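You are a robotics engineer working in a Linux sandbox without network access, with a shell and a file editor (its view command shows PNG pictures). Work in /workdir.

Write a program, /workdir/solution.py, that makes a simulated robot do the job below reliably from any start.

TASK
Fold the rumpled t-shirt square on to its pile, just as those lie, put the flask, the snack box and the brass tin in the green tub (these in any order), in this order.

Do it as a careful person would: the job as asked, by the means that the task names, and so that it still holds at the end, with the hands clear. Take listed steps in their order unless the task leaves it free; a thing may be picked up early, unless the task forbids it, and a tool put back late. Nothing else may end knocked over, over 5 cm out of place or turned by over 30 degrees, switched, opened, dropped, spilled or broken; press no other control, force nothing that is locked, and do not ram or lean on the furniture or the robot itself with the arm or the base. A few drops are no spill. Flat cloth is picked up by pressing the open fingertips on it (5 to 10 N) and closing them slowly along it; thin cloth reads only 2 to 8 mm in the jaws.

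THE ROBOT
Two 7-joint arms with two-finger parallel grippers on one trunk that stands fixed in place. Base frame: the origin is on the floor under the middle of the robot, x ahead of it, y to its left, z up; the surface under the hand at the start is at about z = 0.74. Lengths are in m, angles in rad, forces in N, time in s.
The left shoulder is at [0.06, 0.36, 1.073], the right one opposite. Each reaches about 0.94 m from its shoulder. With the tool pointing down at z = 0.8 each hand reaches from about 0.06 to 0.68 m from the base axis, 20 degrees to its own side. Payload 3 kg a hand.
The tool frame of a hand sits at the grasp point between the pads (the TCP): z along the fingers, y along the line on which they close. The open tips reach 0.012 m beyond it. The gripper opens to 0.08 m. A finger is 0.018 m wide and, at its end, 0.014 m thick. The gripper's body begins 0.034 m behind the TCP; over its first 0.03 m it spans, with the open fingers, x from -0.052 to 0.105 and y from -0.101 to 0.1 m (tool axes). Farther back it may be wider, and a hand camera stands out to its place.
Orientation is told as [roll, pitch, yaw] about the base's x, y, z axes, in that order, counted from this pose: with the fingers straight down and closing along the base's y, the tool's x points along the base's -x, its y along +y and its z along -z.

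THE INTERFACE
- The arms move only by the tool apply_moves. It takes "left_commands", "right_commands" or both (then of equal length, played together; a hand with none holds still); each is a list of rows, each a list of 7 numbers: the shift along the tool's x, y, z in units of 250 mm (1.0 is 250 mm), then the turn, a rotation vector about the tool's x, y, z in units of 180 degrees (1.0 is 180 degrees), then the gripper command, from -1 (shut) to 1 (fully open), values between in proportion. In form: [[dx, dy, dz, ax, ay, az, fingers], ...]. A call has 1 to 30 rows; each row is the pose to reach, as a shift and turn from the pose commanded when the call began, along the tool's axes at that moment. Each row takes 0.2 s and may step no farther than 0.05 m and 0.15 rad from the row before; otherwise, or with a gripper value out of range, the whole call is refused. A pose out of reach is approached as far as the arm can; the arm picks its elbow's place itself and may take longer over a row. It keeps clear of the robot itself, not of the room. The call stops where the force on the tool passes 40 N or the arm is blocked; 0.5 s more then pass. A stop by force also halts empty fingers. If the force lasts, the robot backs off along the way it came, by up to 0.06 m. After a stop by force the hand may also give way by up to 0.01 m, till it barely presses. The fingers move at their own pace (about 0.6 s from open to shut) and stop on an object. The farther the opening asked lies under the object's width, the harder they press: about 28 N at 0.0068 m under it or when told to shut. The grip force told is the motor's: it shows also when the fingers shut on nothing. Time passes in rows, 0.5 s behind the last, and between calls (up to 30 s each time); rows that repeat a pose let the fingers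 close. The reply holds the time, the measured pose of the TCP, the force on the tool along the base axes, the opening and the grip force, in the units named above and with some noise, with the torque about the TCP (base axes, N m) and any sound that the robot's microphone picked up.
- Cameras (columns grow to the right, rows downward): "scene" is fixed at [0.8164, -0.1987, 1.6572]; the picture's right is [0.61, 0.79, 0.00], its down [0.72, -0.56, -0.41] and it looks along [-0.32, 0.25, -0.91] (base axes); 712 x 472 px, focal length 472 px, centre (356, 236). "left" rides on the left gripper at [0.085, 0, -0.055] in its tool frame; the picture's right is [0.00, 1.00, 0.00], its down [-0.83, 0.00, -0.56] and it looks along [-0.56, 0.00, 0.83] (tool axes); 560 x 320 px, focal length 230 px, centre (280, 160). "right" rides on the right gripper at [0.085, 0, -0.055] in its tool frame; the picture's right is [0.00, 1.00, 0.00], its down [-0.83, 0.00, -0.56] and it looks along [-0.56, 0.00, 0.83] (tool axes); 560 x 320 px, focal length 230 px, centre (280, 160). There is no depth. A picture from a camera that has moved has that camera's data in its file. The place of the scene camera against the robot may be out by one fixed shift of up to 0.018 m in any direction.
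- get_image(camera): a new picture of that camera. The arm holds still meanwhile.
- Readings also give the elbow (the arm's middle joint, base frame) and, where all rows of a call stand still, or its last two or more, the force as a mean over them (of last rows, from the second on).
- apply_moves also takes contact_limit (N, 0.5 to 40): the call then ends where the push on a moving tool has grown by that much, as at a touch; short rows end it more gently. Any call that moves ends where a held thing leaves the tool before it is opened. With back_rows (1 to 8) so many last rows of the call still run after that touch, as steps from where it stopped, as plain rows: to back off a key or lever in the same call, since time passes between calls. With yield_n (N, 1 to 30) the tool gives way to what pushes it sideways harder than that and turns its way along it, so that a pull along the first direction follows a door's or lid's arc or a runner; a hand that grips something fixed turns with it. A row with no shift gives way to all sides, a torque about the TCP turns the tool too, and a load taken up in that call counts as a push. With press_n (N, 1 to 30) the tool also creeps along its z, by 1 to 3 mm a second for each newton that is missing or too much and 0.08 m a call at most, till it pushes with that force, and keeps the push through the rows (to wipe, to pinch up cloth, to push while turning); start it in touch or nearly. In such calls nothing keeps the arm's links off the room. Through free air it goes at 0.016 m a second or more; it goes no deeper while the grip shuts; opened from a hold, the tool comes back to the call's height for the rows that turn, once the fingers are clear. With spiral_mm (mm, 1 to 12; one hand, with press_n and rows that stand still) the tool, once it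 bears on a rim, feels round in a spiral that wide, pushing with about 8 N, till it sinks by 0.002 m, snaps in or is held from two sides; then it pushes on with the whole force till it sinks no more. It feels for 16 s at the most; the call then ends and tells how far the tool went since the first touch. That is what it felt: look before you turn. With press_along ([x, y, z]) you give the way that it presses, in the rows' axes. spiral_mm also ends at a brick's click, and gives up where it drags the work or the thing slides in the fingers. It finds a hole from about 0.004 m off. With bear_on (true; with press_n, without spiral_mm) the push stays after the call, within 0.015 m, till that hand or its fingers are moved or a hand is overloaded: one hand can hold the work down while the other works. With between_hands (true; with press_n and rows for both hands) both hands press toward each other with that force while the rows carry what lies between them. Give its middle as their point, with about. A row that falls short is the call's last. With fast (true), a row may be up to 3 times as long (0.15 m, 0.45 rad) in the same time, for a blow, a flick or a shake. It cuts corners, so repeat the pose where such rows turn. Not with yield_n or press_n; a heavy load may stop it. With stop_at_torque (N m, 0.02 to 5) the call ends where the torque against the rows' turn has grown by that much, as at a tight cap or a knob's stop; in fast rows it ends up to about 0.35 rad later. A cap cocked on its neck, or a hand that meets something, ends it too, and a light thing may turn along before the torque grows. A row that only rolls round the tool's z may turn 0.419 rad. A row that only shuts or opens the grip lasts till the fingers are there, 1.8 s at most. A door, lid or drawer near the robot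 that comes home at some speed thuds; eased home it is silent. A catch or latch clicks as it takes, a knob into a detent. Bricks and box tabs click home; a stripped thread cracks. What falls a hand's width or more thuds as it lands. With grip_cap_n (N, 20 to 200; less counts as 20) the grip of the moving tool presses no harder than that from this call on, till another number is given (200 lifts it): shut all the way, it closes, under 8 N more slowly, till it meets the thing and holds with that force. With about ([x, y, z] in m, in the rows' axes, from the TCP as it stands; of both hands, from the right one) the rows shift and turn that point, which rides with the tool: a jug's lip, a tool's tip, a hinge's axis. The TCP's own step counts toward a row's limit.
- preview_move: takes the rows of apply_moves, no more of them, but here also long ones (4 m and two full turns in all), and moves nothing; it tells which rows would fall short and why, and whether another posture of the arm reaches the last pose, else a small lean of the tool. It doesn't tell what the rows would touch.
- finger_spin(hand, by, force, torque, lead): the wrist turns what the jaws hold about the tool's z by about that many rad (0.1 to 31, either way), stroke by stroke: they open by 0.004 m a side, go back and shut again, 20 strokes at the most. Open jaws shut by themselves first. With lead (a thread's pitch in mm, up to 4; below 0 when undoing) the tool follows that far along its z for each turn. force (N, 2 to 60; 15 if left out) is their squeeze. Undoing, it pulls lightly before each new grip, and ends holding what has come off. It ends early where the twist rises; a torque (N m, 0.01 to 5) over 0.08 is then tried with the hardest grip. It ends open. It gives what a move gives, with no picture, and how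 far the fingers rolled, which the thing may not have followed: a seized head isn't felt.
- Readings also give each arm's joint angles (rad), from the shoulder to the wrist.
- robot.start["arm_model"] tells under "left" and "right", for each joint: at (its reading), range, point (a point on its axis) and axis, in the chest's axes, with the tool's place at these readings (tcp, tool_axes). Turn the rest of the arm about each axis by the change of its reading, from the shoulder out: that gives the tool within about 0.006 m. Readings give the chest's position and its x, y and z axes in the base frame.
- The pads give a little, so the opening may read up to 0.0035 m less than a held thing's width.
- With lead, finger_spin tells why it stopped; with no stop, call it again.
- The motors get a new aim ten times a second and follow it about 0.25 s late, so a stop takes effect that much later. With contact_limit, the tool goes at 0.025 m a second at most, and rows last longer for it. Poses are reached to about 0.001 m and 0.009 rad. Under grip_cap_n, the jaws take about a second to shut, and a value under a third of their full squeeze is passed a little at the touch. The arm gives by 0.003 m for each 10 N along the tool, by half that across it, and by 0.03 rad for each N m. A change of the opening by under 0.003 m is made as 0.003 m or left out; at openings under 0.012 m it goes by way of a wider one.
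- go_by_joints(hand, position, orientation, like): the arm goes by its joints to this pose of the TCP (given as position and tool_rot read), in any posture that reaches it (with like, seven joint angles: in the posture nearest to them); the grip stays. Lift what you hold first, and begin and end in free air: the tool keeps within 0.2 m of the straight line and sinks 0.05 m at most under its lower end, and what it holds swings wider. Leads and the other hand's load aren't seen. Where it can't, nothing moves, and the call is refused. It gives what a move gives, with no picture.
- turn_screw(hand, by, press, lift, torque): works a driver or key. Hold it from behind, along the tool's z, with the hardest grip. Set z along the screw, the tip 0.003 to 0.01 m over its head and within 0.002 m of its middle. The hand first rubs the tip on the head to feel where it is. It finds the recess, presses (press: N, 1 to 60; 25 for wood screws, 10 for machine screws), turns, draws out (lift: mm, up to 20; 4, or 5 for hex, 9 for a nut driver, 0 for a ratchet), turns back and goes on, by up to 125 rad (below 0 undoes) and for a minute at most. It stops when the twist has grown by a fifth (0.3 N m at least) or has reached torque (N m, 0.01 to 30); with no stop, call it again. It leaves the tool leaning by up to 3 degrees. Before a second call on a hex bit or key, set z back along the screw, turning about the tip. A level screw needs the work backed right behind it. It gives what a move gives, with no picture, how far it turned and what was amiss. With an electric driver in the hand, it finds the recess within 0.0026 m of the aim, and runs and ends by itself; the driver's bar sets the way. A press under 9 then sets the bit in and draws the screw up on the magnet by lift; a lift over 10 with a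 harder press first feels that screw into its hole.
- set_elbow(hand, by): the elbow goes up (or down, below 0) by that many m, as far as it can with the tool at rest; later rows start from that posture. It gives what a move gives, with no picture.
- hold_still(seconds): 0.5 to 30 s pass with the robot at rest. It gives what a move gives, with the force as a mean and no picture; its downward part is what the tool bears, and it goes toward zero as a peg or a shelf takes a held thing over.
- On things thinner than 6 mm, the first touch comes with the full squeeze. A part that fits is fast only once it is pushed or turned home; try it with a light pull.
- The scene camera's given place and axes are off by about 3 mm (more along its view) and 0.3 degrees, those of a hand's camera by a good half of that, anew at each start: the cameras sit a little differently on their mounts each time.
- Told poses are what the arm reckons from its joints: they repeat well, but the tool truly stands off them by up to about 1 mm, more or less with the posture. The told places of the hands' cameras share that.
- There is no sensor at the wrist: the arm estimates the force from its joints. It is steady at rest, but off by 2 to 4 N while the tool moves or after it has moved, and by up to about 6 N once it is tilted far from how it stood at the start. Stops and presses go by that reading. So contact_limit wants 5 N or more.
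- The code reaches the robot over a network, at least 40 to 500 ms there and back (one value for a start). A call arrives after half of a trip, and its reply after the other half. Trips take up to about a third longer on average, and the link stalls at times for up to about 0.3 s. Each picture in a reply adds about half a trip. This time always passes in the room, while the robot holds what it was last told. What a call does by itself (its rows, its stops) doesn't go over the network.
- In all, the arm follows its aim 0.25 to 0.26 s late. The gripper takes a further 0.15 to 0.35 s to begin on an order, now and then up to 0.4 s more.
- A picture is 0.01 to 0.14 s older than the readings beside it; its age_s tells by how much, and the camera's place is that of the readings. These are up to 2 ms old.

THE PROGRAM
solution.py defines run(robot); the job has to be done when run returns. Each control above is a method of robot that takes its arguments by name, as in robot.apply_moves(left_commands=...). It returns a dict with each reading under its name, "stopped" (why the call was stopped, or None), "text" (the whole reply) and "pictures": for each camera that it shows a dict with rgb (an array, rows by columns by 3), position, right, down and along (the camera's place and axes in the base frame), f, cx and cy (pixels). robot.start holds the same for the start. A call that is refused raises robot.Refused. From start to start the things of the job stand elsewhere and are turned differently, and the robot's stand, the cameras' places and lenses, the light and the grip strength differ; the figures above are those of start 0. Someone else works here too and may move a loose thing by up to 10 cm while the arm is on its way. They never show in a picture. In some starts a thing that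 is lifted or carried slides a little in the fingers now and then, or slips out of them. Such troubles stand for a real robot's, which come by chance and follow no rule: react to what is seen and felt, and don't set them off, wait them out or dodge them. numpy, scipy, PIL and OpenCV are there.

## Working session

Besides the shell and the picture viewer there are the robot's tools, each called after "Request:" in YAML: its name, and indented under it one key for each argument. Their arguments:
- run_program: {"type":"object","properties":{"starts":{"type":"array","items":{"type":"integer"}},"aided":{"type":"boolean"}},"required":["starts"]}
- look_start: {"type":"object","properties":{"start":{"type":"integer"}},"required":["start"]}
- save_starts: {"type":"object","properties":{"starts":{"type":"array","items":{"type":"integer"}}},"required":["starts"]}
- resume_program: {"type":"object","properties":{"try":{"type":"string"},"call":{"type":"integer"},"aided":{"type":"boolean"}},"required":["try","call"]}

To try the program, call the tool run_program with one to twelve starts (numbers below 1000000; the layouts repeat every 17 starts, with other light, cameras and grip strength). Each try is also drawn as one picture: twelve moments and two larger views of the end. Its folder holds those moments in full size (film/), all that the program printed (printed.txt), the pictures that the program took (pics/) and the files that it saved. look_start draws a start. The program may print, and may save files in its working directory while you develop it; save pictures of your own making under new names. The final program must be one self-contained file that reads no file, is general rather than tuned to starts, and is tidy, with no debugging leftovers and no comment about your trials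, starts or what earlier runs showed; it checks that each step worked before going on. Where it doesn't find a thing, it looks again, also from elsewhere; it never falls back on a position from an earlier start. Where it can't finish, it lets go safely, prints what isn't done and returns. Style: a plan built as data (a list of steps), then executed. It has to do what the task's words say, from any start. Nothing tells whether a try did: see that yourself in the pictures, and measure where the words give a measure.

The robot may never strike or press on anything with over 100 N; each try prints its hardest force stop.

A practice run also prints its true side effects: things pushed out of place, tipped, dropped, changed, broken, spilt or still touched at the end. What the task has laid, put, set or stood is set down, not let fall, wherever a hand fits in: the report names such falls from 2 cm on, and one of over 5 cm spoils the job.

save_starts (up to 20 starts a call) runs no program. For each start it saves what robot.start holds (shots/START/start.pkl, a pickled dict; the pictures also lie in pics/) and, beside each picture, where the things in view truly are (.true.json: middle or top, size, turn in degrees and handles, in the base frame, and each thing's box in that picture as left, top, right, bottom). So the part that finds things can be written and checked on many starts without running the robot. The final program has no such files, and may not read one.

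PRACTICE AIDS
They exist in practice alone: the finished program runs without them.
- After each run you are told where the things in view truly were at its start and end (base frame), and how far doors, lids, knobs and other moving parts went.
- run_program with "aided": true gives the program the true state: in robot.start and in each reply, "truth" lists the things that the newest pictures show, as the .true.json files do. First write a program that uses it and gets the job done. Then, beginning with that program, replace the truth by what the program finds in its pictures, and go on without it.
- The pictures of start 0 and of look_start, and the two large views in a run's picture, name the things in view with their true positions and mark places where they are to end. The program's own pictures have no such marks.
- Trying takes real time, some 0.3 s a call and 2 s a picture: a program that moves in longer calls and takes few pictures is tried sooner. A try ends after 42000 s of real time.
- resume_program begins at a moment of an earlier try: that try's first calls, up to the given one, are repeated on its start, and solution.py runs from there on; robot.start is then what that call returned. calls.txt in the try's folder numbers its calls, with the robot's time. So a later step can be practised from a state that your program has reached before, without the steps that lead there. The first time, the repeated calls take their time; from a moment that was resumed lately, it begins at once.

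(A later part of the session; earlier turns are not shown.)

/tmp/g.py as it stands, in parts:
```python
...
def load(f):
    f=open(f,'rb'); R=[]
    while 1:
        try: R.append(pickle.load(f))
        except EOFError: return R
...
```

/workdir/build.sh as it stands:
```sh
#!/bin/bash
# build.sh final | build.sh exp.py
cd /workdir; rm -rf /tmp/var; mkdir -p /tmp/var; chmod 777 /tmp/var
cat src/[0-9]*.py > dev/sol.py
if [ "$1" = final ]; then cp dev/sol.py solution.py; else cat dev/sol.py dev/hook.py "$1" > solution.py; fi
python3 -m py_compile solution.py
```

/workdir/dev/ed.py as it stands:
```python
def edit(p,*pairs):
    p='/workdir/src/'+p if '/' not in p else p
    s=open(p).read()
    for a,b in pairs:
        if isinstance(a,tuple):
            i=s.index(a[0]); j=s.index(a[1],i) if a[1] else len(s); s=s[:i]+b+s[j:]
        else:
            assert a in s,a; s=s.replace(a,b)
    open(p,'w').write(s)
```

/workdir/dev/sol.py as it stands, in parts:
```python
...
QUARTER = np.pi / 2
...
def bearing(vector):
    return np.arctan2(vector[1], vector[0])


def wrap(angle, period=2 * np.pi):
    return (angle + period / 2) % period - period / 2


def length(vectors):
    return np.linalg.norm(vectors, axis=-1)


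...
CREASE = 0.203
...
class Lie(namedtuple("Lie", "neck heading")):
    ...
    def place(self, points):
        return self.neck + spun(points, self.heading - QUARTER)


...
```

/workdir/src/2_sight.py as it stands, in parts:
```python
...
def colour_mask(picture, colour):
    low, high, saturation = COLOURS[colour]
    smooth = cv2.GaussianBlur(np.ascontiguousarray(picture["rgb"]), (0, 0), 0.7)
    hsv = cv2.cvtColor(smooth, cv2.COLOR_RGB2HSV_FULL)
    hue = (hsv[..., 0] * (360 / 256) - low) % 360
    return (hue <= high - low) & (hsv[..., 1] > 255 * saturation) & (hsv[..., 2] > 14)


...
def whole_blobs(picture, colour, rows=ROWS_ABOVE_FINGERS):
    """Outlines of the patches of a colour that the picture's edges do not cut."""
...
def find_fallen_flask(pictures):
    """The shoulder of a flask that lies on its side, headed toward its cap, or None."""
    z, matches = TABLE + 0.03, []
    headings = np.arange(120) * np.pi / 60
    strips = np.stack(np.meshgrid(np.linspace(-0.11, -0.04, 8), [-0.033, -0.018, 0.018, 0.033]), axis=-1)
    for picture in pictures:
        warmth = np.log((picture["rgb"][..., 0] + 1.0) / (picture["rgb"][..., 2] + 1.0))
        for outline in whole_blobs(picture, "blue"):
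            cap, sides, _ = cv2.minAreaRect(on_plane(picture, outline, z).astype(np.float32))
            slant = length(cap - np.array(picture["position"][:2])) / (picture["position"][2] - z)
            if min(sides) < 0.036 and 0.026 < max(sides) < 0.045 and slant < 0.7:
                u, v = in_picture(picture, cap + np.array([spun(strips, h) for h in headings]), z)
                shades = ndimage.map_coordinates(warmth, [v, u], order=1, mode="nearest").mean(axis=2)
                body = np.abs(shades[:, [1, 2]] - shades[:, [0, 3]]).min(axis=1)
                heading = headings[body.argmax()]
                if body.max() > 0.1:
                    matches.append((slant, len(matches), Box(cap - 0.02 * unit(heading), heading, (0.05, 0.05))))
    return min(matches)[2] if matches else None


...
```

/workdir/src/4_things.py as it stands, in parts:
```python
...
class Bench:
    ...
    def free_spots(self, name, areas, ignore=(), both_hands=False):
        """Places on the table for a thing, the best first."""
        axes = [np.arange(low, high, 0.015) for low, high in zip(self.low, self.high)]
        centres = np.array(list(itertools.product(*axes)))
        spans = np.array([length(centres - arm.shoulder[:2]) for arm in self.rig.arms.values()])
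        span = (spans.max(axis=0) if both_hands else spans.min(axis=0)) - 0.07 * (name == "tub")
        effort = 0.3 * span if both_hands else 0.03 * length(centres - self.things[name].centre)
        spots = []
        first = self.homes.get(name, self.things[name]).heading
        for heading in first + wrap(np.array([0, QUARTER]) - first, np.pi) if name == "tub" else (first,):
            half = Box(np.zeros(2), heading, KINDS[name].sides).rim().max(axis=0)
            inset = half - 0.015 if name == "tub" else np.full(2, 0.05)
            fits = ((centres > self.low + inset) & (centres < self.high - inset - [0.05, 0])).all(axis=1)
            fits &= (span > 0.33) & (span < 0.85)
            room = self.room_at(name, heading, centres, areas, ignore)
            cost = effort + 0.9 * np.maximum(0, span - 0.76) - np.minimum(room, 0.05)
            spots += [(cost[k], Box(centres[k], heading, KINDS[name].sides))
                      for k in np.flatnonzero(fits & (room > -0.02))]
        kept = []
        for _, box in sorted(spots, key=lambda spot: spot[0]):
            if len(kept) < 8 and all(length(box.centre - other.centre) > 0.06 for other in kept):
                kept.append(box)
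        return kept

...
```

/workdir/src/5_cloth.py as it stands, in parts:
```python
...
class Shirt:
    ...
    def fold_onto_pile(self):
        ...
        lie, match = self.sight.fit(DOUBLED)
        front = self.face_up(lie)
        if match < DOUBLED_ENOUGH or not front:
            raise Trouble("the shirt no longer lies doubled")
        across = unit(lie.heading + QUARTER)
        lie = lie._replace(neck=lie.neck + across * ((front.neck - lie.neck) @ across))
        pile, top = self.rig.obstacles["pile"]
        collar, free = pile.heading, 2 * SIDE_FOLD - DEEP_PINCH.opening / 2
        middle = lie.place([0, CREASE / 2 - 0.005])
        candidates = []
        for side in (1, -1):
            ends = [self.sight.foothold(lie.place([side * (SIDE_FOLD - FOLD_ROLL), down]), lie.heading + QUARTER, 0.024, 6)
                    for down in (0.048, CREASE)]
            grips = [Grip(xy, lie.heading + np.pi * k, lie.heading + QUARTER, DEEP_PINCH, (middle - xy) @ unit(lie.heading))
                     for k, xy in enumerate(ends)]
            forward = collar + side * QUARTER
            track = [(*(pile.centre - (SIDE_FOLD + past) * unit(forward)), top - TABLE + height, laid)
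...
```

Request:
run_program:
  starts: [4,0,1,7,9,16]
  aided: true

```text
start 4: the program ran to its end; ended at 757 s after 314 calls; force stops 0; side effects: none; picture: runs/025_start4/film.png
truly, at the start (base frame, m): yellow t-shirt middle [0.66, -0.171, 0.766], its own corners (two of the hem, then the upper outer ends) [[0.675, -0.182, 0.741], [0.66, -0.117, 0.741], [0.65, -0.076, 0.745], [0.7, -0.261, 0.741]], the middle of its top edge [0.695, -0.061, 0.741], 24% lying open; flask middle [0.504, 0.239, 0.807], turned -168.0 degrees; school basket top [0.721, 0.122, 0.745], turned 68.0 degrees; snack box middle [0.529, -0.001, 0.758], turned -23.0 degrees; brass tin middle [0.896, 0.083, 0.762], turned 16.0 degrees; green tub middle [0.721, 0.122, 0.765], turned 68.0 degrees; folded yellow t-shirt middle [0.691, -0.555, 0.771], turned -89.0 degrees; folded yellow t-shirt middle [0.69, -0.564, 0.75], turned -91.0 degrees
truly, at the end (base frame, m): yellow t-shirt middle [0.642, 0.186, 0.775], its own corners (two of the hem, then the upper outer ends) [[0.661, 0.202, 0.741], [0.666, 0.213, 0.742], [0.629, 0.212, 0.761], [0.693, 0.111, 0.741]], the middle of its top edge [0.659, 0.263, 0.742], 16% lying open; flask middle [0.773, 0.454, 0.812], turned 55.0 degrees; school basket top [0.72, 0.418, 0.745], turned 90.0 degrees; snack box middle [0.689, 0.441, 0.763], turned 0.0 degrees; green tub middle [0.72, 0.418, 0.765], turned 90.0 degrees; folded yellow t-shirt middle [0.686, -0.549, 0.771], turned -90.0 degrees; folded yellow t-shirt middle [0.687, -0.553, 0.75], turned -92.0 degrees

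start 0: the program ran to its end; ended at 1033 s after 451 calls; force stops 0; side effects: none; picture: runs/025_start0/film.png
truly, at the start (base frame, m): yellow t-shirt middle [0.65, -0.335, 0.766], its own corners (two of the hem, then the upper outer ends) [[0.665, -0.347, 0.741], [0.648, -0.282, 0.741], [0.637, -0.241, 0.745], [0.693, -0.424, 0.741]], the middle of its top edge [0.681, -0.225, 0.741], 24% lying open; flask middle [0.537, 0.175, 0.807], turned 142.0 degrees; school basket top [0.685, 0.001, 0.745], turned -160.0 degrees; snack box middle [0.515, 0.029, 0.758], turned 6.0 degrees; brass tin middle [0.657, 0.203, 0.762], turned 45.0 degrees; green tub middle [0.685, 0.001, 0.765], turned -160.0 degrees
truly, at the end (base frame, m): yellow t-shirt middle [0.637, 0.18, 0.774], its own corners (two of the hem, then the upper outer ends) [[0.66, 0.166, 0.741], [0.662, 0.192, 0.742], [0.625, 0.214, 0.747], [0.711, 0.123, 0.744]], the middle of its top edge [0.656, 0.278, 0.742], 17% lying open; flask middle [0.945, -0.457, 0.812], turned -78.0 degrees; snack box middle [0.511, -0.067, 0.758], turned 6.0 degrees; brass tin middle [0.508, -0.619, 0.762], turned 7.0 degrees; folded yellow t-shirt middle [0.69, -0.652, 0.771], turned -90.0 degrees

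start 1: the program ran to its end; ended at 762 s after 317 calls; force stops 0; side effects: none; picture: runs/025_start1/film.png
truly, at the start (base frame, m): yellow t-shirt middle [0.707, -0.273, 0.766], its own corners (two of the hem, then the upper outer ends) [[0.725, -0.279, 0.741], [0.688, -0.223, 0.741], [0.665, -0.188, 0.745], [0.776, -0.343, 0.741]], the middle of its top edge [0.701, -0.158, 0.741], 24% lying open; flask middle [0.471, 0.152, 0.807], turned -46.0 degrees; school basket top [0.67, 0.167, 0.745], turned 174.0 degrees; snack box middle [0.59, -0.054, 0.758], turned 79.0 degrees; brass tin middle [0.853, 0.014, 0.762], turned -51.0 degrees; green tub middle [0.67, 0.167, 0.765], turned 174.0 degrees; folded yellow t-shirt middle [0.641, -0.605, 0.771], turned -89.0 degrees
truly, at the end (base frame, m): yellow t-shirt middle [0.58, 0.186, 0.771], its own corners (two of the hem, then the upper outer ends) [[0.628, 0.134, 0.741], [0.644, 0.19, 0.741], [0.532, 0.211, 0.741], [0.664, 0.158, 0.761]], the middle of its top edge [0.535, 0.265, 0.746], 19% lying open; flask middle [0.585, -0.066, 0.765], turned -109.0 degrees; school basket top [0.902, -0.536, 0.745], turned 180.0 degrees; snack box middle [0.462, -0.054, 0.758], turned 78.0 degrees; folded yellow t-shirt middle [0.633, -0.601, 0.771], turned -91.0 degrees; folded yellow t-shirt middle [0.635, -0.604, 0.75], turned -92.0 degrees

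start 7: the program ran to its end; ended at 775 s after 336 calls; force stops 0; side effects: none; picture: runs/025_start7/film.png
truly, at the start (base frame, m): yellow t-shirt middle [0.443, -0.406, 0.766], its own corners (two of the hem, then the upper outer ends) [[0.461, -0.411, 0.741], [0.422, -0.357, 0.741], [0.397, -0.323, 0.745], [0.515, -0.474, 0.741]], the middle of its top edge [0.432, -0.292, 0.741], 24% lying open; flask middle [0.398, 0.18, 0.807], turned 69.0 degrees; school basket top [0.431, 0.002, 0.745], turned 168.0 degrees; snack box middle [0.313, -0.227, 0.758], turned -90.0 degrees; brass tin middle [0.65, -0.011, 0.762], turned 97.0 degrees; green tub middle [0.431, 0.002, 0.765], turned 168.0 degrees; folded yellow t-shirt middle [0.441, -0.705, 0.771], turned -89.0 degrees
truly, at the end (base frame, m): yellow t-shirt middle [0.531, 0.187, 0.771], its own corners (two of the hem, then the upper outer ends) [[0.577, 0.142, 0.741], [0.578, 0.189, 0.741], [0.489, 0.211, 0.743], [0.622, 0.17, 0.749]], the middle of its top edge [0.515, 0.26, 0.742], 19% lying open; flask middle [0.736, -0.401, 0.812], turned 102.0 degrees; snack box middle [0.751, -0.482, 0.763], turned -90.0 degrees; brass tin middle [0.256, -0.988, 0.762], turned 98.0 degrees; green tub middle [0.772, -0.449, 0.765], turned -180.0 degrees; folded yellow t-shirt middle [0.441, -0.702, 0.771], turned -89.0 degrees

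start 9: the program ran to its end; ended at 575 s after 265 calls; force stops 0; side effects: none; picture: runs/025_start9/film.png
truly, at the start (base frame, m): yellow t-shirt middle [0.547, -0.424, 0.766], its own corners (two of the hem, then the upper outer ends) [[0.564, -0.432, 0.741], [0.535, -0.371, 0.741], [0.516, -0.334, 0.745], [0.607, -0.503, 0.741]], the middle of its top edge [0.556, -0.309, 0.741], 24% lying open; flask middle [0.546, -0.174, 0.807], turned -6.0 degrees; school basket top [0.416, 0.075, 0.745], turned 171.0 degrees; snack box middle [0.347, -0.253, 0.758], turned 57.0 degrees; brass tin middle [0.644, -0.095, 0.762], turned 102.0 degrees; green tub middle [0.416, 0.075, 0.765], turned 171.0 degrees; folded yellow t-shirt middle [0.491, -0.755, 0.771], turned -89.0 degrees; folded yellow t-shirt middle [0.49, -0.763, 0.75], turned -91.0 degrees
truly, at the end (base frame, m): yellow t-shirt middle [0.535, 0.191, 0.774], its own corners (two of the hem, then the upper outer ends) [[0.574, 0.153, 0.741], [0.589, 0.197, 0.741], [0.515, 0.214, 0.751], [0.598, 0.145, 0.75]], the middle of its top edge [0.523, 0.277, 0.742], 16% lying open; flask middle [0.792, -0.407, 0.812], turned -34.0 degrees; snack box middle [0.806, -0.487, 0.763], turned 90.0 degrees; brass tin middle [0.314, -0.575, 0.762], turned 101.0 degrees; green tub middle [0.827, -0.454, 0.765], turned -180.0 degrees

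start 16: the program ran to its end; ended at 587 s after 275 calls; force stops 1, the hardest at 40 N; side effects: none; picture: runs/025_start16/film.png
truly, at the start (base frame, m): yellow t-shirt middle [0.568, -0.167, 0.766], its own corners (two of the hem, then the upper outer ends) [[0.582, -0.179, 0.741], [0.569, -0.113, 0.741], [0.56, -0.072, 0.745], [0.606, -0.258, 0.741]], the middle of its top edge [0.605, -0.058, 0.741], 24% lying open; flask middle [0.465, 0.322, 0.807], turned -146.0 degrees; school basket top [0.609, 0.123, 0.745], turned 22.0 degrees; snack box middle [0.414, 0.128, 0.758], turned -132.0 degrees; brass tin middle [0.815, 0.121, 0.762], turned -67.0 degrees; green tub middle [0.609, 0.123, 0.765], turned 22.0 degrees; folded yellow t-shirt middle [0.591, -0.555, 0.771], turned -89.0 degrees
truly, at the end (base frame, m): yellow t-shirt middle [0.542, 0.187, 0.777], its own corners (two of the hem, then the upper outer ends) [[0.55, 0.165, 0.741], [0.569, 0.201, 0.742], [0.523, 0.223, 0.751], [0.618, 0.145, 0.746]], the middle of its top edge [0.555, 0.271, 0.742], 16% lying open; flask middle [0.919, -0.55, 0.812], turned -106.0 degrees; snack box middle [0.407, -0.069, 0.758], turned 138.0 degrees; brass tin middle [0.815, 0.426, 0.762], turned -73.0 degrees; folded yellow t-shirt middle [0.586, -0.551, 0.771], turned -91.0 degrees; folded yellow t-shirt middle [0.588, -0.554, 0.75], turned -92.0 degrees
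```

```bash
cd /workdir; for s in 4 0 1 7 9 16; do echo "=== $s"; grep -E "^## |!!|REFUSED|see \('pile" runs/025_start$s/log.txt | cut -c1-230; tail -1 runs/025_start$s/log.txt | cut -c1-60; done
```

```text
=== 4
## STEP survey
  # see ('pile', [0.69, -0.554], np.float64(0.02))
## STEP find
## STEP clear_room
41 t=73.8/139 carry<bring 1 |l 0.510 0.420 0.848 F-1 2 -1.6 w48.5 g40 !! ['stopped in row 1 (left hand): the force on the tool changed by as much as was asked; the c']
82 t=193.2/375 carry<bring 1 |l 0.720 0.501 0.768 F-1 0 1.6 w4.0 g41 !! ['stopped in row 1 (left hand): the force on the tool changed by as much as was asked; the c']
## STEP heap
## STEP fetch_pile
  # see ('pile', [0.69, -0.555], np.float64(0.03))
  # see ('pile', [0.552, -0.251], np.float64(0.2))
  # see ('pile', [0.549, -0.144], np.float64(-0.15))
## STEP pl
## at [([0.551, -0.145], -99.0)] Box(centre=array([ 0.54924389, -0.14376574]), heading=np.float64(-0.14835298641951766), sides=(0.229, 0.189))
## STEP back
  # see ('pile', [0.606, -0.344], np.float64(0.53))
  # see ('pile', [0.685, -0.547], np.float64(0.0))
## STEP pl
## at [([0.686, -0.549], -90.0)] Box(centre=array([ 0.68543527, -0.54745088]), heading=np.float64(0.0), sides=(0.229, 0.189))
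## STEP topple
## STEP snack box
240 t=590.0/1698 carry<bring 1 |r 0.511 -0.075 0.766 F-2 1 -0.3 w53.0 g20 !! ['stopped in row 1 (right hand): the force on the tool changed by as much as was asked; the ']
260 t=637.5/1820 carry<bring 1 |l 0.689 0.442 0.771 F1 0 1.5 w53.0 g20 !! ['stopped in row 1 (left hand): the force on the tool changed by as much as was asked; the c']
## STEP flask
284 t=693.5/1943 carry<bring 25 |r 0.509 -0.090 0.873 F0 1 -1.3 w36.1 g40 !! ['stopped in row 25 (right hand): the held thing left the tool; the commanded pose is now th']
285 t=694.8/1948 carry<bring 1 |r 0.509 -0.090 0.873 F-0 -2 -1.3 w35.7 g41 !! ['stopped in row 1 (right hand): the force on the tool changed by as much as was asked; the ']
## STEP go_home
312 t=757.2/2113 go_home<_run_code 8 |l 0.499 0.340 1.030 F0
=== 0
## STEP survey
  # see ('pile', [0.689, -0.658], np.float64(0.01))
## STEP find
## STEP clear_room
59 t=121.4/222 carry<bring 1 |l 0.510 0.190 0.848 F-1 1 -2.2 w49.0 g28 !! ['stopped in row 1 (left hand): the force on the tool changed by as much as was asked; the c']
74 t=155.3/280 carry<bring 30 |r 0.510 0.139 0.910 F-1 0 -1.3 w0.0 g0 !! ['stopped in row 4 (right hand): the held thing left the tool; the commanded pose is now the']
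95 t=206.6/371 carry<bring 30 |r 0.511 -0.602 0.873 F-1 0 -0.7 w39.3 g0 !! ['stopped in row 15 (right hand): the held thing left the tool; the commanded pose is now th']
115 t=245.4/467 carry<bring 1 |r 0.510 -0.935 0.848 F0 0 -0.3 w48.8 g28 !! ['stopped in row 1 (right hand): the force on the tool changed by as much as was asked; the ']
173 t=391.3/838 carry<bring 1 |l 0.508 -0.080 0.768 F-1 1 1.7 w53.2 g28 !! ['stopped in row 1 (left hand): the force on the tool changed by as much as was asked; the c']
189 t=425.7/911 carry<bring 1 |r 0.509 -0.620 0.768 F-1 -0 -1.7 w54.0 g28 !! ['stopped in row 1 (right hand): the force on the tool changed by as much as was asked; the ']
205 t=461.0/982 carry<bring 30 |r 0.623 -0.054 0.857 F1 -0 0.1 w0.0 g22 !! ['stopped in row 4 (right hand): the held thing left the tool; the commanded pose is now the']
## STEP heap
## STEP fetch_pile
  # see ('pile', [0.688, -0.658], np.float64(0.02))
  # see ('pile', [0.571, -0.356], np.float64(0.51))
  # see ('pile', [0.538, -0.146], np.float64(-0.22))
## STEP pl
## at [([0.542, -0.144], -104.0)] Box(centre=array([ 0.53768018, -0.14557228]), heading=np.float64(-0.21816615649929094), sides=(0.229, 0.189))
## STEP back
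  # see ('pile', [0.58, -0.347], np.float64(0.42))
  # see ('pile', [0.692, -0.628], np.float64(0.09))
  # see ('pile', [0.69, -0.651], np.float64(0.01))
## STEP pl
## at [([0.69, -0.652], -90.0)] Box(centre=array([ 0.69018224, -0.65062786]), heading=np.float64(0.008726646259971493), sides=(0.229, 0.189))
## STEP topple
320 t=751.2/1968 carry<bring 1 |r 0.670 -0.200 0.848 F-0 -2 -2.5 w48.8 g28 !! ['stopped in row 1 (right hand): the force on the tool changed by as much as was asked; the ']
## STEP snack box
350 t=819.3/2126 carry<bring 1 |r 0.510 -0.065 0.766 F-0 -1 -2.6 w53.0 g16 !! ['stopped in row 1 (right hand): the force on the tool changed by as much as was asked; the ']
## TROUBLE no safe way to carry the snack box
## STEP flask
## STEP go_home
449 t=1033.0/2608 go_home<_run_code 11 |r 0.500 -0.340 1.030
=== 1
## STEP survey
  # see ('pile', [0.637, -0.606], np.float64(0.03))
## STEP find
## STEP clear_room
41 t=75.4/147 carry<bring 1 |l 0.480 0.395 0.848 F-3 1 -3.0 w49.3 g27 !! ['stopped in row 1 (left hand): the force on the tool changed by as much as was asked; the c']
61 t=115.9/236 carry<bring 1 |r 0.464 -0.894 0.766 F0 1 0.2 w53.0 g16 !! ['stopped in row 1 (right hand): the force on the tool changed by as much as was asked; the ']
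81 t=180.2/350 carry<bring 1 |r 0.600 -0.896 0.768 F0 1 1.7 w54.0 g27 !! ['stopped in row 1 (right hand): the force on the tool changed by as much as was asked; the ']
## STEP heap
## STEP fetch_pile
  # see ('pile', [0.637, -0.606], np.float64(0.02))
  # see ('pile', [0.515, -0.298], np.float64(0.38))
  # see ('pile', [0.503, -0.145], np.float64(-0.16))
## STEP pl
## at [([0.504, -0.146], -100.0), ([0.503, -0.156], -102.0)] Box(centre=array([ 0.50309067, -0.14535627]), heading=np.float64(-0.15707963267948977), sides=(0.229, 0.189))
## STEP back
  # see ('pile', [0.553, -0.348], np.float64(0.38))
  # see ('pile', [0.63, -0.6], np.float64(-0.0))
## STEP pl
## at [([0.633, -0.601], -91.0), ([0.635, -0.604], -92.0)] Box(centre=array([ 0.63026041, -0.59982884]), heading=np.float64(-1.1102230246251565e-16), sides=(0.229, 0.189))
## STEP topple
190 t=441.9/1408 carry<bring 1 |l 0.625 -0.200 0.849 F-2 1 -1.4 w49.0 g27 !! ['stopped in row 1 (left hand): the force on the tool changed by as much as was asked; the c']
## STEP snack box
221 t=518.0/1583 carry<bring 1 |r 0.466 -0.055 0.766 F-1 -0 -0.5 w53.0 g16 !! ['stopped in row 1 (right hand): the force on the tool changed by as much as was asked; the ']
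## TROUBLE no safe way to carry the snack box
## STEP flask
266 t=620.5/1791 carry<bring 4 |r 0.532 -0.036 0.775 F-0 1 3.1 w80.0 g0 !! ['stopped in row 4 (right hand): the force on the tool changed by as much as was asked; the ']
279 t=658.1/1869 carry<bring 4 |r 0.530 -0.039 0.774 F-0 0 1.3 w80.0 g0 !! ['stopped in row 4 (right hand): the force on the tool changed by as much as was asked; the ']
292 t=695.8/1949 carry<bring 4 |r 0.536 -0.048 0.788 F1 -0 1.9 w80.0 g0 !! ['stopped in row 4 (right hand): the force on the tool changed by as much as was asked; the ']
305 t=735.9/2037 carry<bring 4 |r 0.532 -0.048 0.787 F1 0 0.6 w80.0 g0 !! ['stopped in row 4 (right hand): the force on the tool changed by as much as was asked; the ']
## TROUBLE no safe way to carry the flask
## STEP go_home
315 t=761.8/2099 go_home<_run_code 10 |r 0.499 -0.341 1.029 
=== 7
## STEP survey
  # see ('pile', [0.44, -0.706], np.float64(0.02))
## STEP find
## STEP clear_room
43 t=88.6/167 carry<bring 1 |r 0.710 -0.720 0.848 F0 0 -1.2 w49.3 g38 !! ['stopped in row 1 (right hand): the force on the tool changed by as much as was asked; the ']
101 t=239.6/484 carry<bring 1 |r 0.689 -0.450 0.772 F-1 0 3.3 w4.0 g39 !! ['stopped in row 1 (right hand): the force on the tool changed by as much as was asked; the ']
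## STEP heap
## STEP fetch_pile
  # see ('pile', [0.44, -0.707], np.float64(0.03))
  # see ('pile', [0.479, -0.382], np.float64(-0.08))
  # see ('pile', [0.52, -0.144], np.float64(-0.24))
## STEP pl
## at [([0.521, -0.146], -104.0), ([0.519, -0.153], -106.0)] Box(centre=array([ 0.52010381, -0.14398908]), heading=np.float64(-0.23561944901923404), sides=(0.229, 0.189))
## STEP back
  # see ('pile', [0.49, -0.353], np.float64(-0.16))
  # see ('pile', [0.444, -0.658], np.float64(-0.14))
  # see ('pile', [0.438, -0.703], np.float64(0.01))
## STEP pl
## at [([0.441, -0.702], -89.0), ([0.443, -0.704], -91.0)] Box(centre=array([ 0.43797843, -0.70260027]), heading=np.float64(0.008726646259971604), sides=(0.229, 0.189))
## STEP topple
201 t=475.6/1463 carry<bring 1 |r 0.560 -0.200 0.848 F-0 -0 -3.2 w49.3 g39 !! ['stopped in row 1 (right hand): the force on the tool changed by as much as was asked; the ']
## STEP snack box
257 t=602.9/1725 carry<bring 30 |r 0.495 -0.885 0.836 F1 -2 -0.8 w40.0 g0 !! ['stopped in row 4 (right hand): the held thing left the tool; the commanded pose is now the']
258 t=605.9/1732 carry<bring 2 |r 0.495 -0.885 0.788 F-0 -1 0.9 w0.3 g0 !! ['stopped in row 2 (right hand): the force on the tool changed by as much as was asked; the ']
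278 t=654.9/1841 carry<bring 1 |r 0.750 -0.482 0.771 F0 0 0.9 w53.0 g20 !! ['stopped in row 1 (right hand): the force on the tool changed by as much as was asked; the ']
## STEP flask
306 t=710.5/1969 carry<bring 3 |l 0.254 -0.029 0.846 F-1 -0 0.1 w63.9 g0 !! ['left hand out of reach, approached as far as the arm can: row 1 (row 1: the arm would meet']
307 t=712.0/1972 go_home<begin 15 |l 0.255 -0.029 0.940 F-0 -0 -0.2 w63.9 g0 !! ['left hand out of reach, approached as far as the arm can: row 3 (row 3: the arm would meet']
327 t=761.9/2083 carry<bring 1 |r 0.737 -0.401 0.854 F0 0 -3.0 w48.7 g38 !! ['stopped in row 1 (right hand): the force on the tool changed by as much as was asked; the ']
## STEP go_home
334 t=774.6/2112 go_home<_run_code 7 |r 0.499 -0.341 1.030 F
=== 9
## STEP survey
  # see ('pile', [0.491, -0.757], np.float64(0.02))
## STEP find
## STEP clear_room
62 t=114.5/234 carry<bring 1 |r 0.315 -1.040 0.766 F1 1 0.4 w53.0 g18 !! ['stopped in row 1 (right hand): the force on the tool changed by as much as was asked; the ']
82 t=165.0/325 carry<bring 1 |r 0.315 -0.575 0.768 F0 0 0.8 w52.8 g45 !! ['stopped in row 1 (right hand): the force on the tool changed by as much as was asked; the ']
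100 t=207.9/425 carry<bring 1 |r 0.744 -0.455 0.768 F-1 -0 2.0 w3.9 g45 !! ['stopped in row 1 (right hand): the force on the tool changed by as much as was asked; the ']
## STEP heap
## STEP fetch_pile
  # see ('pile', [0.491, -0.757], np.float64(0.02))
  # see ('pile', [0.496, -0.427], np.float64(0.03))
  # see ('pile', [0.519, -0.144], np.float64(-0.24))
## STEP pl
## at [([0.519, -0.145], -104.0)] Box(centre=array([ 0.51851816, -0.14425861]), heading=np.float64(-0.23561944901923393), sides=(0.229, 0.189))
## STEP back
  # see ('pile', [0.506, -0.355], np.float64(-0.05))
  # see ('pile', [0.492, -0.665], np.float64(-0.04))
  # see ('pile', [0.49, -0.751], np.float64(0.0))
## STEP pl
## at [([0.491, -0.75], -90.0)] Box(centre=array([ 0.48971315, -0.75115854]), heading=np.float64(1.1102230246251565e-16), sides=(0.229, 0.189))
## STEP topple
201 t=446.0/1394 carry<bring 1 |r 0.560 -0.200 0.849 F0 0 -1.7 w48.9 g45 !! ['stopped in row 1 (right hand): the force on the tool changed by as much as was asked; the ']
## STEP snack box
## STEP flask
## STEP go_home
263 t=575.4/1688 go_home<_run_code 8 |r 0.500 -0.340 1.030 F
=== 16
## STEP survey
  # see ('pile', [0.589, -0.557], np.float64(0.03))
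## STEP find
## STEP clear_room
41 t=70.0/132 carry<bring 1 |l 0.470 0.430 0.848 F1 -1 -1.6 w48.6 g23 !! ['stopped in row 1 (left hand): the force on the tool changed by as much as was asked; the c']
60 t=104.6/199 carry<bring 1 |l 0.665 0.430 0.766 F1 1 0.7 w53.0 g18 !! ['stopped in row 1 (left hand): the force on the tool changed by as much as was asked; the c']
79 t=145.5/274 carry<bring 1 |l 0.815 0.430 0.768 F0 -2 0.8 w53.6 g23 !! ['stopped in row 1 (left hand): the force on the tool changed by as much as was asked; the c']
## STEP heap
## STEP fetch_pile
  # see ('pile', [0.589, -0.556], np.float64(0.02))
  # see ('pile', [0.503, -0.249], np.float64(0.19))
  # see ('pile', [0.501, -0.143], np.float64(-0.16))
## STEP pl
## at [([0.501, -0.144], -100.0)] Box(centre=array([ 0.50088946, -0.14303098]), heading=np.float64(-0.1570796326794897), sides=(0.229, 0.189))
## STEP back
  # see ('pile', [0.537, -0.344], np.float64(0.29))
  # see ('pile', [0.585, -0.552], np.float64(0.03))
## STEP pl
## at [([0.586, -0.551], -91.0)] Box(centre=array([ 0.58498463, -0.55176915]), heading=np.float64(0.026179938779914813), sides=(0.229, 0.189))
## STEP topple
200 t=418.5/1346 topple<_run_code 4 |r 0.551 -0.200 0.867 F0 -2 -0.3 w0.0 g1 !! ['stopped in row 4 (right hand): the force on the tool passed its limit at 40 N (the reading']
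## STEP snack box
219 t=465.9/1469 carry<bring 1 |l 0.412 -0.066 0.766 F-1 1 -1.1 w53.0 g18 !! ['stopped in row 1 (left hand): the force on the tool changed by as much as was asked; the c']
238 t=505.8/1551 carry<bring 1 |l 0.410 -0.066 0.766 F-1 -1 -1.0 w53.0 g18 !! ['stopped in row 1 (left hand): the force on the tool changed by as much as was asked; the c']
## TROUBLE no safe way to carry the snack box
## STEP flask
266 t=570.2/1703 carry<bring 1 |r 0.919 -0.550 0.853 F3 -0 -0.2 w49.4 g24 !! ['stopped in row 1 (right hand): the force on the tool changed by as much as was asked; the ']
## STEP go_home
273 t=587.0/1740 go_home<_run_code 11 |r 0.500 -0.340 1.031 
```

```bash
cd /workdir; sed -n '/STEP flask/,$p' runs/025_start1/log.txt | cut -c1-170 | head -60; echo; sed -n '/STEP flask/,$p' runs/025_start7/log.txt | cut -c1-200 | head -50
```

```text
## STEP flask
  choice 0.0 {'right': [3.14, 0.43, -0.0]}
251 t=584.4/1720 go_home<begin 10 |r 0.500 -0.340 1.030 F0 2 -0.5 w80.0 g0
252 t=586.4/1724 take_posture<enter J |r 0.500 -0.340 1.030 F-0 1 -0.5 w80.0 g0
253 t=588.0/1727 enter<begin 5 |r 0.568 -0.203 1.070 F0 -0 0.1 w80.0 g0
254 PIC p039 right look_down<see<g
  choice 0.0 {'right': [3.14, 0.43, -0.0]}
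255 t=590.0/1731 go_home<begin 5 |r 0.500 -0.340 1.030 F-0 1 -1.3 w80.0 g0
256 t=590.9/1733 take_posture<enter 1 |r 0.500 -0.340 1.030 F-0 0 -1.1 w80.0 g0
257 t=593.3/1739 enter<begin 8 |r 0.467 -0.035 1.070 F-1 1 -2.4 w80.0 g0
258 PIC p040 right look_down<see<g
  # see ('flask', [0.527, -0.037], np.float64(0.21))
  choice 0.2 {'right': [3.14, 0.43, -0.0]}
259 t=596.7/1746 go_home<begin 8 |r 0.500 -0.339 1.030 F-1 0 -0.8 w80.0 g0
260 t=599.4/1750 take_posture<enter J |r 0.500 -0.340 1.030 F-1 1 -1.2 w80.0 g0
261 t=602.2/1755 enter<begin 10 |r 0.849 -0.534 1.065 F-0 1 -1.3 w80.0 g0
262 PIC p041 right look_down<see<g
  # see ('tub', [0.903, -0.534], np.float64(1.57))
  choice 6.0 {'right': [0.21, -0.73, -0.16]}
263 t=606.0/1762 go_home<begin 10 |r 0.501 -0.340 1.030 F-1 0 -0.7 w80.0 g0
264 t=611.9/1772 take_posture<enter J |r 0.500 -0.340 1.030 F-0 1 -0.6 w80.0 g0
265 t=614.7/1778 enter<begin 11 |r 0.609 -0.020 0.858 F1 -0 1.6 w80.0 g0
266 t=620.5/1791 carry<bring 4 |r 0.532 -0.036 0.775 F-0 1 3.1 w80.0 g0 !! ['stopped in row 4 (right hand): the force on the tool changed by as much as was asked; the ']
267 t=622.0/1795 carry<bring 4 |r 0.609 -0.021 0.856 F-1 -1 0.0 w80.0 g0
  choice 0.0 {'left': [-3.14, 0.43, 0.0]}
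268 t=625.0/1801 go_home<begin 11 |r 0.500 -0.340 1.030 F-1 1 -1.1 w80.0 g0
269 t=627.0/1804 take_posture<enter J |l 0.500 0.340 1.030 F-2 1 -0.5 w67.0 g0
270 t=629.6/1809 enter<begin 10 |l 0.473 -0.037 1.070 F-1 0 -1.1 w80.0 g0
271 PIC p042 left look_down<see<g
  # see ('flask', [0.526, -0.04], np.float64(0.16))
  choice 0.9 {'right': [3.14, 0.43, -0.0]}
272 t=633.5/1816 go_home<begin 10 |l 0.500 0.339 1.030 F-1 0 -2.4 w80.0 g0
273 t=638.5/1827 take_posture<enter J |r 0.500 -0.340 1.030 F-0 1 -1.1 w80.0 g0
274 t=641.1/1834 enter<begin 10 |r 0.849 -0.534 1.063 F-0 0 -1.9 w80.0 g0
275 PIC p043 right look_down<see<g
  # see ('tub', [0.904, -0.534], np.float64(1.57))
  choice 4.6 {'right': [0.16, -0.74, -0.12]}
276 t=644.3/1841 go_home<begin 10 |r 0.499 -0.340 1.030 F-1 -1 -0.4 w80.0 g0
277 t=649.4/1851 take_posture<enter J |r 0.500 -0.340 1.030 F-1 -0 -1.1 w80.0 g0
278 t=652.3/1856 enter<begin 11 |r 0.608 -0.027 0.858 F-0 0 0.9 w80.0 g0
279 t=658.1/1869 carry<bring 4 |r 0.530 -0.039 0.774 F-0 0 1.3 w80.0 g0 !! ['stopped in row 4 (right hand): the force on the tool changed by as much as was asked; the ']
280 t=659.7/1873 carry<bring 4 |r 0.609 -0.027 0.856 F-0 -0 1.3 w80.0 g0
  choice 0.0 {'left': [-3.14, 0.43, 0.0]}
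281 t=663.4/1880 go_home<begin 11 |r 0.502 -0.339 1.030 F1 0 -1.7 w80.0 g0
282 t=665.0/1882 take_posture<enter 1 |l 0.500 0.340 1.030 F-1 1 -1.7 w80.0 g0
283 t=667.6/1887 enter<begin 10 |l 0.472 -0.040 1.069 F-2 -0 -1.7 w80.0 g0
284 PIC p044 left look_down<see<g
  # see ('flask', [0.519, -0.049], np.float64(0.05))
  choice 1.0 {'right': [3.14, 0.43, -0.0]}
285 t=670.7/1893 go_home<begin 10 |l 0.499 0.340 1.030 F-0 1 0.0 w80.0 g0
286 t=676.5/1906 take_posture<enter J |r 0.500 -0.340 1.030 F-1 -1 -2.0 w80.0 g0
287 t=679.3/1912 enter<begin 10 |r 0.850 -0.534 1.065 F-1 2 -1.7 w80.0 g0
288 PIC p045 right look_down<see<g
  # see ('tub', [0.903, -0.534], np.float64(1.57))
  choice 3.3 {'right': [0.05, -0.75, -0.04]}
289 t=682.6/1920 go_home<begin 10 |r 0.499 -0.341 1.030 F-1 -0 -0.7 w80.0 g0
290 t=687.9/1932 take_posture<enter J |r 0.500 -0.340 1.030 F-1 0 -0.3 w80.0 g0
291 t=690.7/1939 enter<begin 11 |r 0.602 -0.045 0.858 F1 1 2.0 w80.0 g0
292 t=695.8/1949 carry<bring 4 |r 0.536 -0.048 0.788 F1 -0 1.9 w80.0 g0 !! ['stopped in row 4 (right hand): the force on the tool changed by as much as was asked; the ']
293 t=697.2/1952 carry<bring 4 |r 0.602 -0.046 0.857 F0 0 0.7 w80.0 g0

## STEP flask
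  choice 0.0 {'right': [-1.57, -0.0, 0.43]}
285 t=668.4/1867 go_home<begin 9 |r 0.500 -0.340 1.030 F0 -1 -0.5 w80.0 g0
286 t=669.2/1868 take_posture<enter 1 |r 0.500 -0.340 1.030 F-1 -1 0.3 w80.0 g0
287 t=670.9/1871 enter<begin 5 |r 0.560 -0.254 1.069 F-1 -1 -3.0 w80.0 g0
288 PIC p046 right look_down<see<g
  choice 0.0 {'right': [-1.57, -0.0, 0.43]}
289 t=672.9/1876 go_home<begin 5 |r 0.500 -0.340 1.030 F1 -0 0.7 w80.0 g0
290 t=673.8/1878 take_posture<enter 1 |r 0.500 -0.340 1.030 F0 -0 0.1 w80.0 g0
291 t=676.0/1882 enter<begin 7 |r 0.624 -0.150 1.070 F1 1 -1.2 w80.0 g0
292 PIC p047 right look_down<see<g
  # see ('flask', [0.623, -0.099], np.float64(0.99))
  choice 0.0 {'right': [-1.57, -0.0, 0.43]}
293 t=678.5/1887 go_home<begin 7 |r 0.500 -0.340 1.030 F1 2 -1.3 w80.0 g0
294 t=679.4/1889 take_posture<enter 1 |r 0.500 -0.340 1.030 F2 1 -0.1 w80.0 g0
295 t=682.0/1893 enter<begin 9 |r 0.773 -0.503 1.065 F-1 -0 -1.2 w80.0 g0
296 PIC p048 right look_down<see<g
  # see ('tub', [0.772, -0.451], np.float64(1.57))
  choice 0.3 {'left': [-2.15, 0.0, 0.0]}
297 t=685.2/1900 go_home<begin 9 |r 0.500 -0.340 1.030 F1 0 0.3 w80.0 g0
298 t=687.7/1905 swing_out<begin 9 |r 0.395 -0.645 1.030 F1 -1 -1.2 w80.0 g0
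299 t=689.9/1911 take_posture<enter J |l 0.500 0.340 1.030 F-0 1 -0.8 w80.0 g0
300 t=693.2/1917 enter<begin 13 |l 0.623 -0.100 0.891 F-1 1 0.1 w80.0 g0
301 t=698.7/1929 carry<bring 4 |l 0.623 -0.099 0.768 F1 1 -0.2 w80.0 g0
302 t=700.5/1933 carry<bring 1 |l 0.623 -0.099 0.768 F1 1 -0.5 w49.0 g39
303 t=706.6/1956 carry<bring 27 |l 0.260 -0.015 0.873 F0 -2 -2.5 w49.0 g39
304 t=708.3/1962 carry<bring 1 |l 0.260 -0.015 0.846 F-2 1 -2.0 w49.0 g39
305 t=709.6/1966 carry<bring 1 |l 0.260 -0.015 0.846 F-2 1 -1.5 w63.9 g0
306 t=710.5/1969 carry<bring 3 |l 0.254 -0.029 0.846 F-1 -0 0.1 w63.9 g0 !! ['left hand out of reach, approached as far as the arm can: row 1 (row 1: the arm would meet']
  choice 0.1 {'left': [-1.57, -0.0, 0.43]}
307 t=712.0/1972 go_home<begin 15 |l 0.255 -0.029 0.940 F-0 -0 -0.2 w63.9 g0 !! ['left hand out of reach, approached as far as the arm can: row 3 (row 3: the arm would meet']
308 t=713.0/1975 go_home<begin 2 |l 0.241 0.029 0.932 F-1 -2 -0.6 w63.9 g0
309 t=716.3/1981 go_home<begin 13 |l 0.498 0.342 1.030 F1 -0 -0.6 w63.9 g0
310 t=718.7/1985 take_posture<enter J |l 0.500 0.340 1.030 F-1 1 -0.3 w63.9 g0
311 t=721.7/1991 enter<begin 12 |l 0.260 -0.069 1.069 F1 1 -0.8 w80.0 g0
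312 PIC p049 left look_down<see<g
  # see ('flask', [0.262, -0.011], np.float64(0.0))
  choice 0.2 {'right': [-1.57, -0.0, 0.43]}
313 t=726.0/1999 go_home<begin 12 |l 0.499 0.339 1.030 F1 -1 0.2 w80.0 g0
314 t=729.2/2004 swing_out<begin 9 |r 0.500 -0.340 1.030 F0 -0 -1.6 w80.0 g0
315 t=730.8/2008 take_posture<enter 1 |r 0.500 -0.340 1.030 F1 0 -0.8 w80.0 g0
316 t=733.4/2013 enter<begin 9 |r 0.772 -0.505 1.064 F0 -0 -1.4 w80.0 g0
317 PIC p050 right look_down<see<g
  # see ('tub', [0.772, -0.451], np.float64(1.57))
  choice 0.4 {'right': [-0.49, 0.0, -0.0]}
318 t=737.0/2021 go_home<begin 9 |r 0.500 -0.340 1.029 F0 0 0.0 w80.0 g0
319 t=739.4/2026 take_posture<enter 9 |r 0.500 -0.340 1.030 F1 1 -1.3 w80.0 g0
320 t=742.3/2032 enter<begin 11 |r 0.261 -0.011 0.970 F0 -0 0.8 w80.0 g0
321 PIC p051 right aim_again<carry<bring
322 t=743.4/2035 aim_again<carry 1 |r 0.262 -0.013 0.970 F1 0 0.1 w80.0 g0
```

View /workdir/runs/025_start1/film.png

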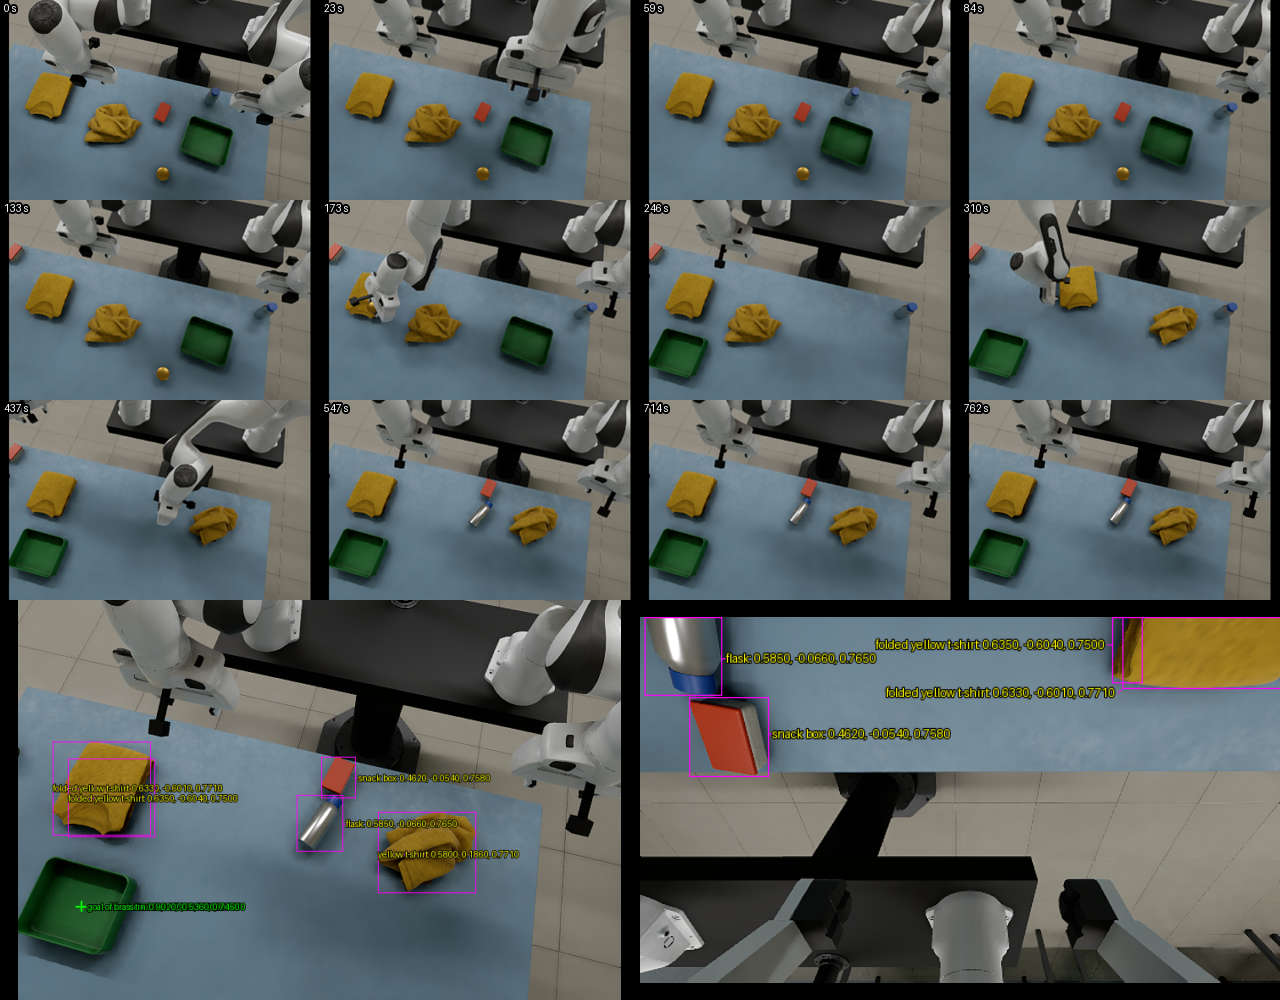

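```bash
cd /workdir; python3 - <<'E'
import sys; sys.path.insert(0,'dev')
from ed import edit
edit('src/2_sight.py',("""        for outline in whole_blobs(picture, "blue"):
            cap,""","""        for colour in ("red", "yellow", "green"):
            warmth[colour_mask(picture, colour)] = np.median(warmth)
        for outline in whole_blobs(picture, "blue"):
            cap,"""))
edit('src/4_things.py',("fits &= (span > 0.33) & (span < 0.85)","fits &= (span > 0.33) & (span < 0.85) & (length(centres) > 0.38)"))
edit('src/5_cloth.py',("lie.place([0, CREASE / 2 - 0.005])","lie.place([0, CREASE / 2])"))
E
./build.sh final; cat > dev/t_fall.py <<'E'
import sys,glob,pickle,time
sys.path.insert(0,'/workdir/dev')
from rp import *
for run in sorted(glob.glob('/workdir/runs/025*'))+['/workdir/runs/024_start152']:
    for f in sorted(glob.glob(run+'/p*.pkl')):
        p,T=pickle.load(open(f,'rb'))
        r=find_fallen_flask([p])
        t=[x for x in T if 'flask' in x['name']]
        if r and t:
            h=np.radians(t[0]['yaw'])+QUARTER; c=np.array(t[0]['centre'])
            print(f[-22:],r.centre.round(3),round(r.heading,2),'true',c.round(3),'%.2f'%wrap(bearing(r.centre-c[:2])),'err %.2f'%wrap(r.heading-bearing(r.centre-c[:2])),'d %.3f'%length(r.centre-c[:2]))
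E
python3 dev/t_fall.py
```

```text
ns/025_start0/p014.pkl [0.499 0.167] 0.73 true [0.537 0.175 0.807] -2.94 err -2.61 d 0.038
ns/025_start0/p058.pkl [ 0.593 -0.304] 4.03 true [ 0.616 -0.269  0.765] -2.15 err -0.10 d 0.042
ns/025_start0/p059.pkl [ 0.596 -0.302] 4.03 true [ 0.616 -0.269  0.765] -2.13 err -0.12 d 0.039
ns/025_start0/p061.pkl [ 0.481 -0.231] 2.41 true [ 0.513 -0.253  0.765] 2.54 err -0.13 d 0.038
ns/025_start0/p062.pkl [ 0.482 -0.232] 2.41 true [ 0.513 -0.253  0.765] 2.54 err -0.13 d 0.037
ns/025_start0/p064.pkl [ 0.528 -0.315] 5.34 true [ 0.504 -0.283  0.765] -0.92 err -0.03 d 0.040
ns/025_start0/p065.pkl [ 0.528 -0.314] 5.34 true [ 0.504 -0.283  0.765] -0.92 err -0.03 d 0.039
ns/025_start1/p034.pkl [ 0.565 -0.046] 2.72 true [ 0.598 -0.059  0.765] 2.76 err -0.04 d 0.036
ns/025_start1/p037.pkl [ 0.566 -0.038] 2.88 true [ 0.598 -0.059  0.765] 2.58 err 0.30 d 0.038
ns/025_start1/p039.pkl [ 0.56  -0.038] 2.78 true [ 0.598 -0.059  0.765] 2.64 err 0.13 d 0.043
ns/025_start1/p040.pkl [ 0.565 -0.041] 2.72 true [ 0.598 -0.059  0.765] 2.65 err 0.07 d 0.038
ns/025_start1/p042.pkl [ 0.564 -0.045] 2.72 true [ 0.596 -0.059  0.765] 2.72 err -0.00 d 0.035
ns/025_start1/p044.pkl [ 0.558 -0.055] 2.83 true [ 0.591 -0.066  0.765] 2.81 err 0.02 d 0.035
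ns/025_start1/p046.pkl [ 0.553 -0.055] 2.83 true [ 0.588 -0.066  0.765] 2.83 err 0.00 d 0.037
ns/025_start1/p048.pkl [ 0.551 -0.055] 2.83 true [ 0.585 -0.066  0.765] 2.82 err 0.00 d 0.036
ns/025_start4/p041.pkl [ 0.785 -0.152] 0.37 true [ 0.745 -0.169  0.765] 0.41 err -0.05 d 0.043
ns/025_start4/p042.pkl [ 0.781 -0.151] 0.37 true [ 0.745 -0.169  0.765] 0.46 err -0.09 d 0.041
ns/025_start7/p046.pkl [ 0.624 -0.097] 0.99 true [ 0.603 -0.129  0.765] 1.00 err -0.00 d 0.039
ns/025_start7/p047.pkl [ 0.623 -0.099] 0.99 true [ 0.603 -0.129  0.765] 0.99 err 0.01 d 0.036
ns/025_start9/p036.pkl [ 0.617 -0.315] 5.18 true [ 0.599 -0.278  0.765] -1.10 err 0.00 d 0.041
ns/025_start9/p037.pkl [ 0.617 -0.313] 5.18 true [ 0.599 -0.278  0.765] -1.09 err -0.01 d 0.039
/024_start152/p117.pkl [0.778 0.037] 0.26 true [0.738 0.028 0.765] 0.22 err 0.04 d 0.041
/024_start152/p119.pkl [0.778 0.037] 0.26 true [0.738 0.028 0.765] 0.23 err 0.03 d 0.041
/024_start152/p120.pkl [0.776 0.036] 0.26 true [0.738 0.028 0.765] 0.20 err 0.06 d 0.038
/024_start152/p127.pkl [0.779 0.037] 0.26 true [0.738 0.028 0.765] 0.21 err 0.05 d 0.042
/024_start152/p128.pkl [0.778 0.037] 0.26 true [0.738 0.028 0.765] 0.22 err 0.04 d 0.041
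```

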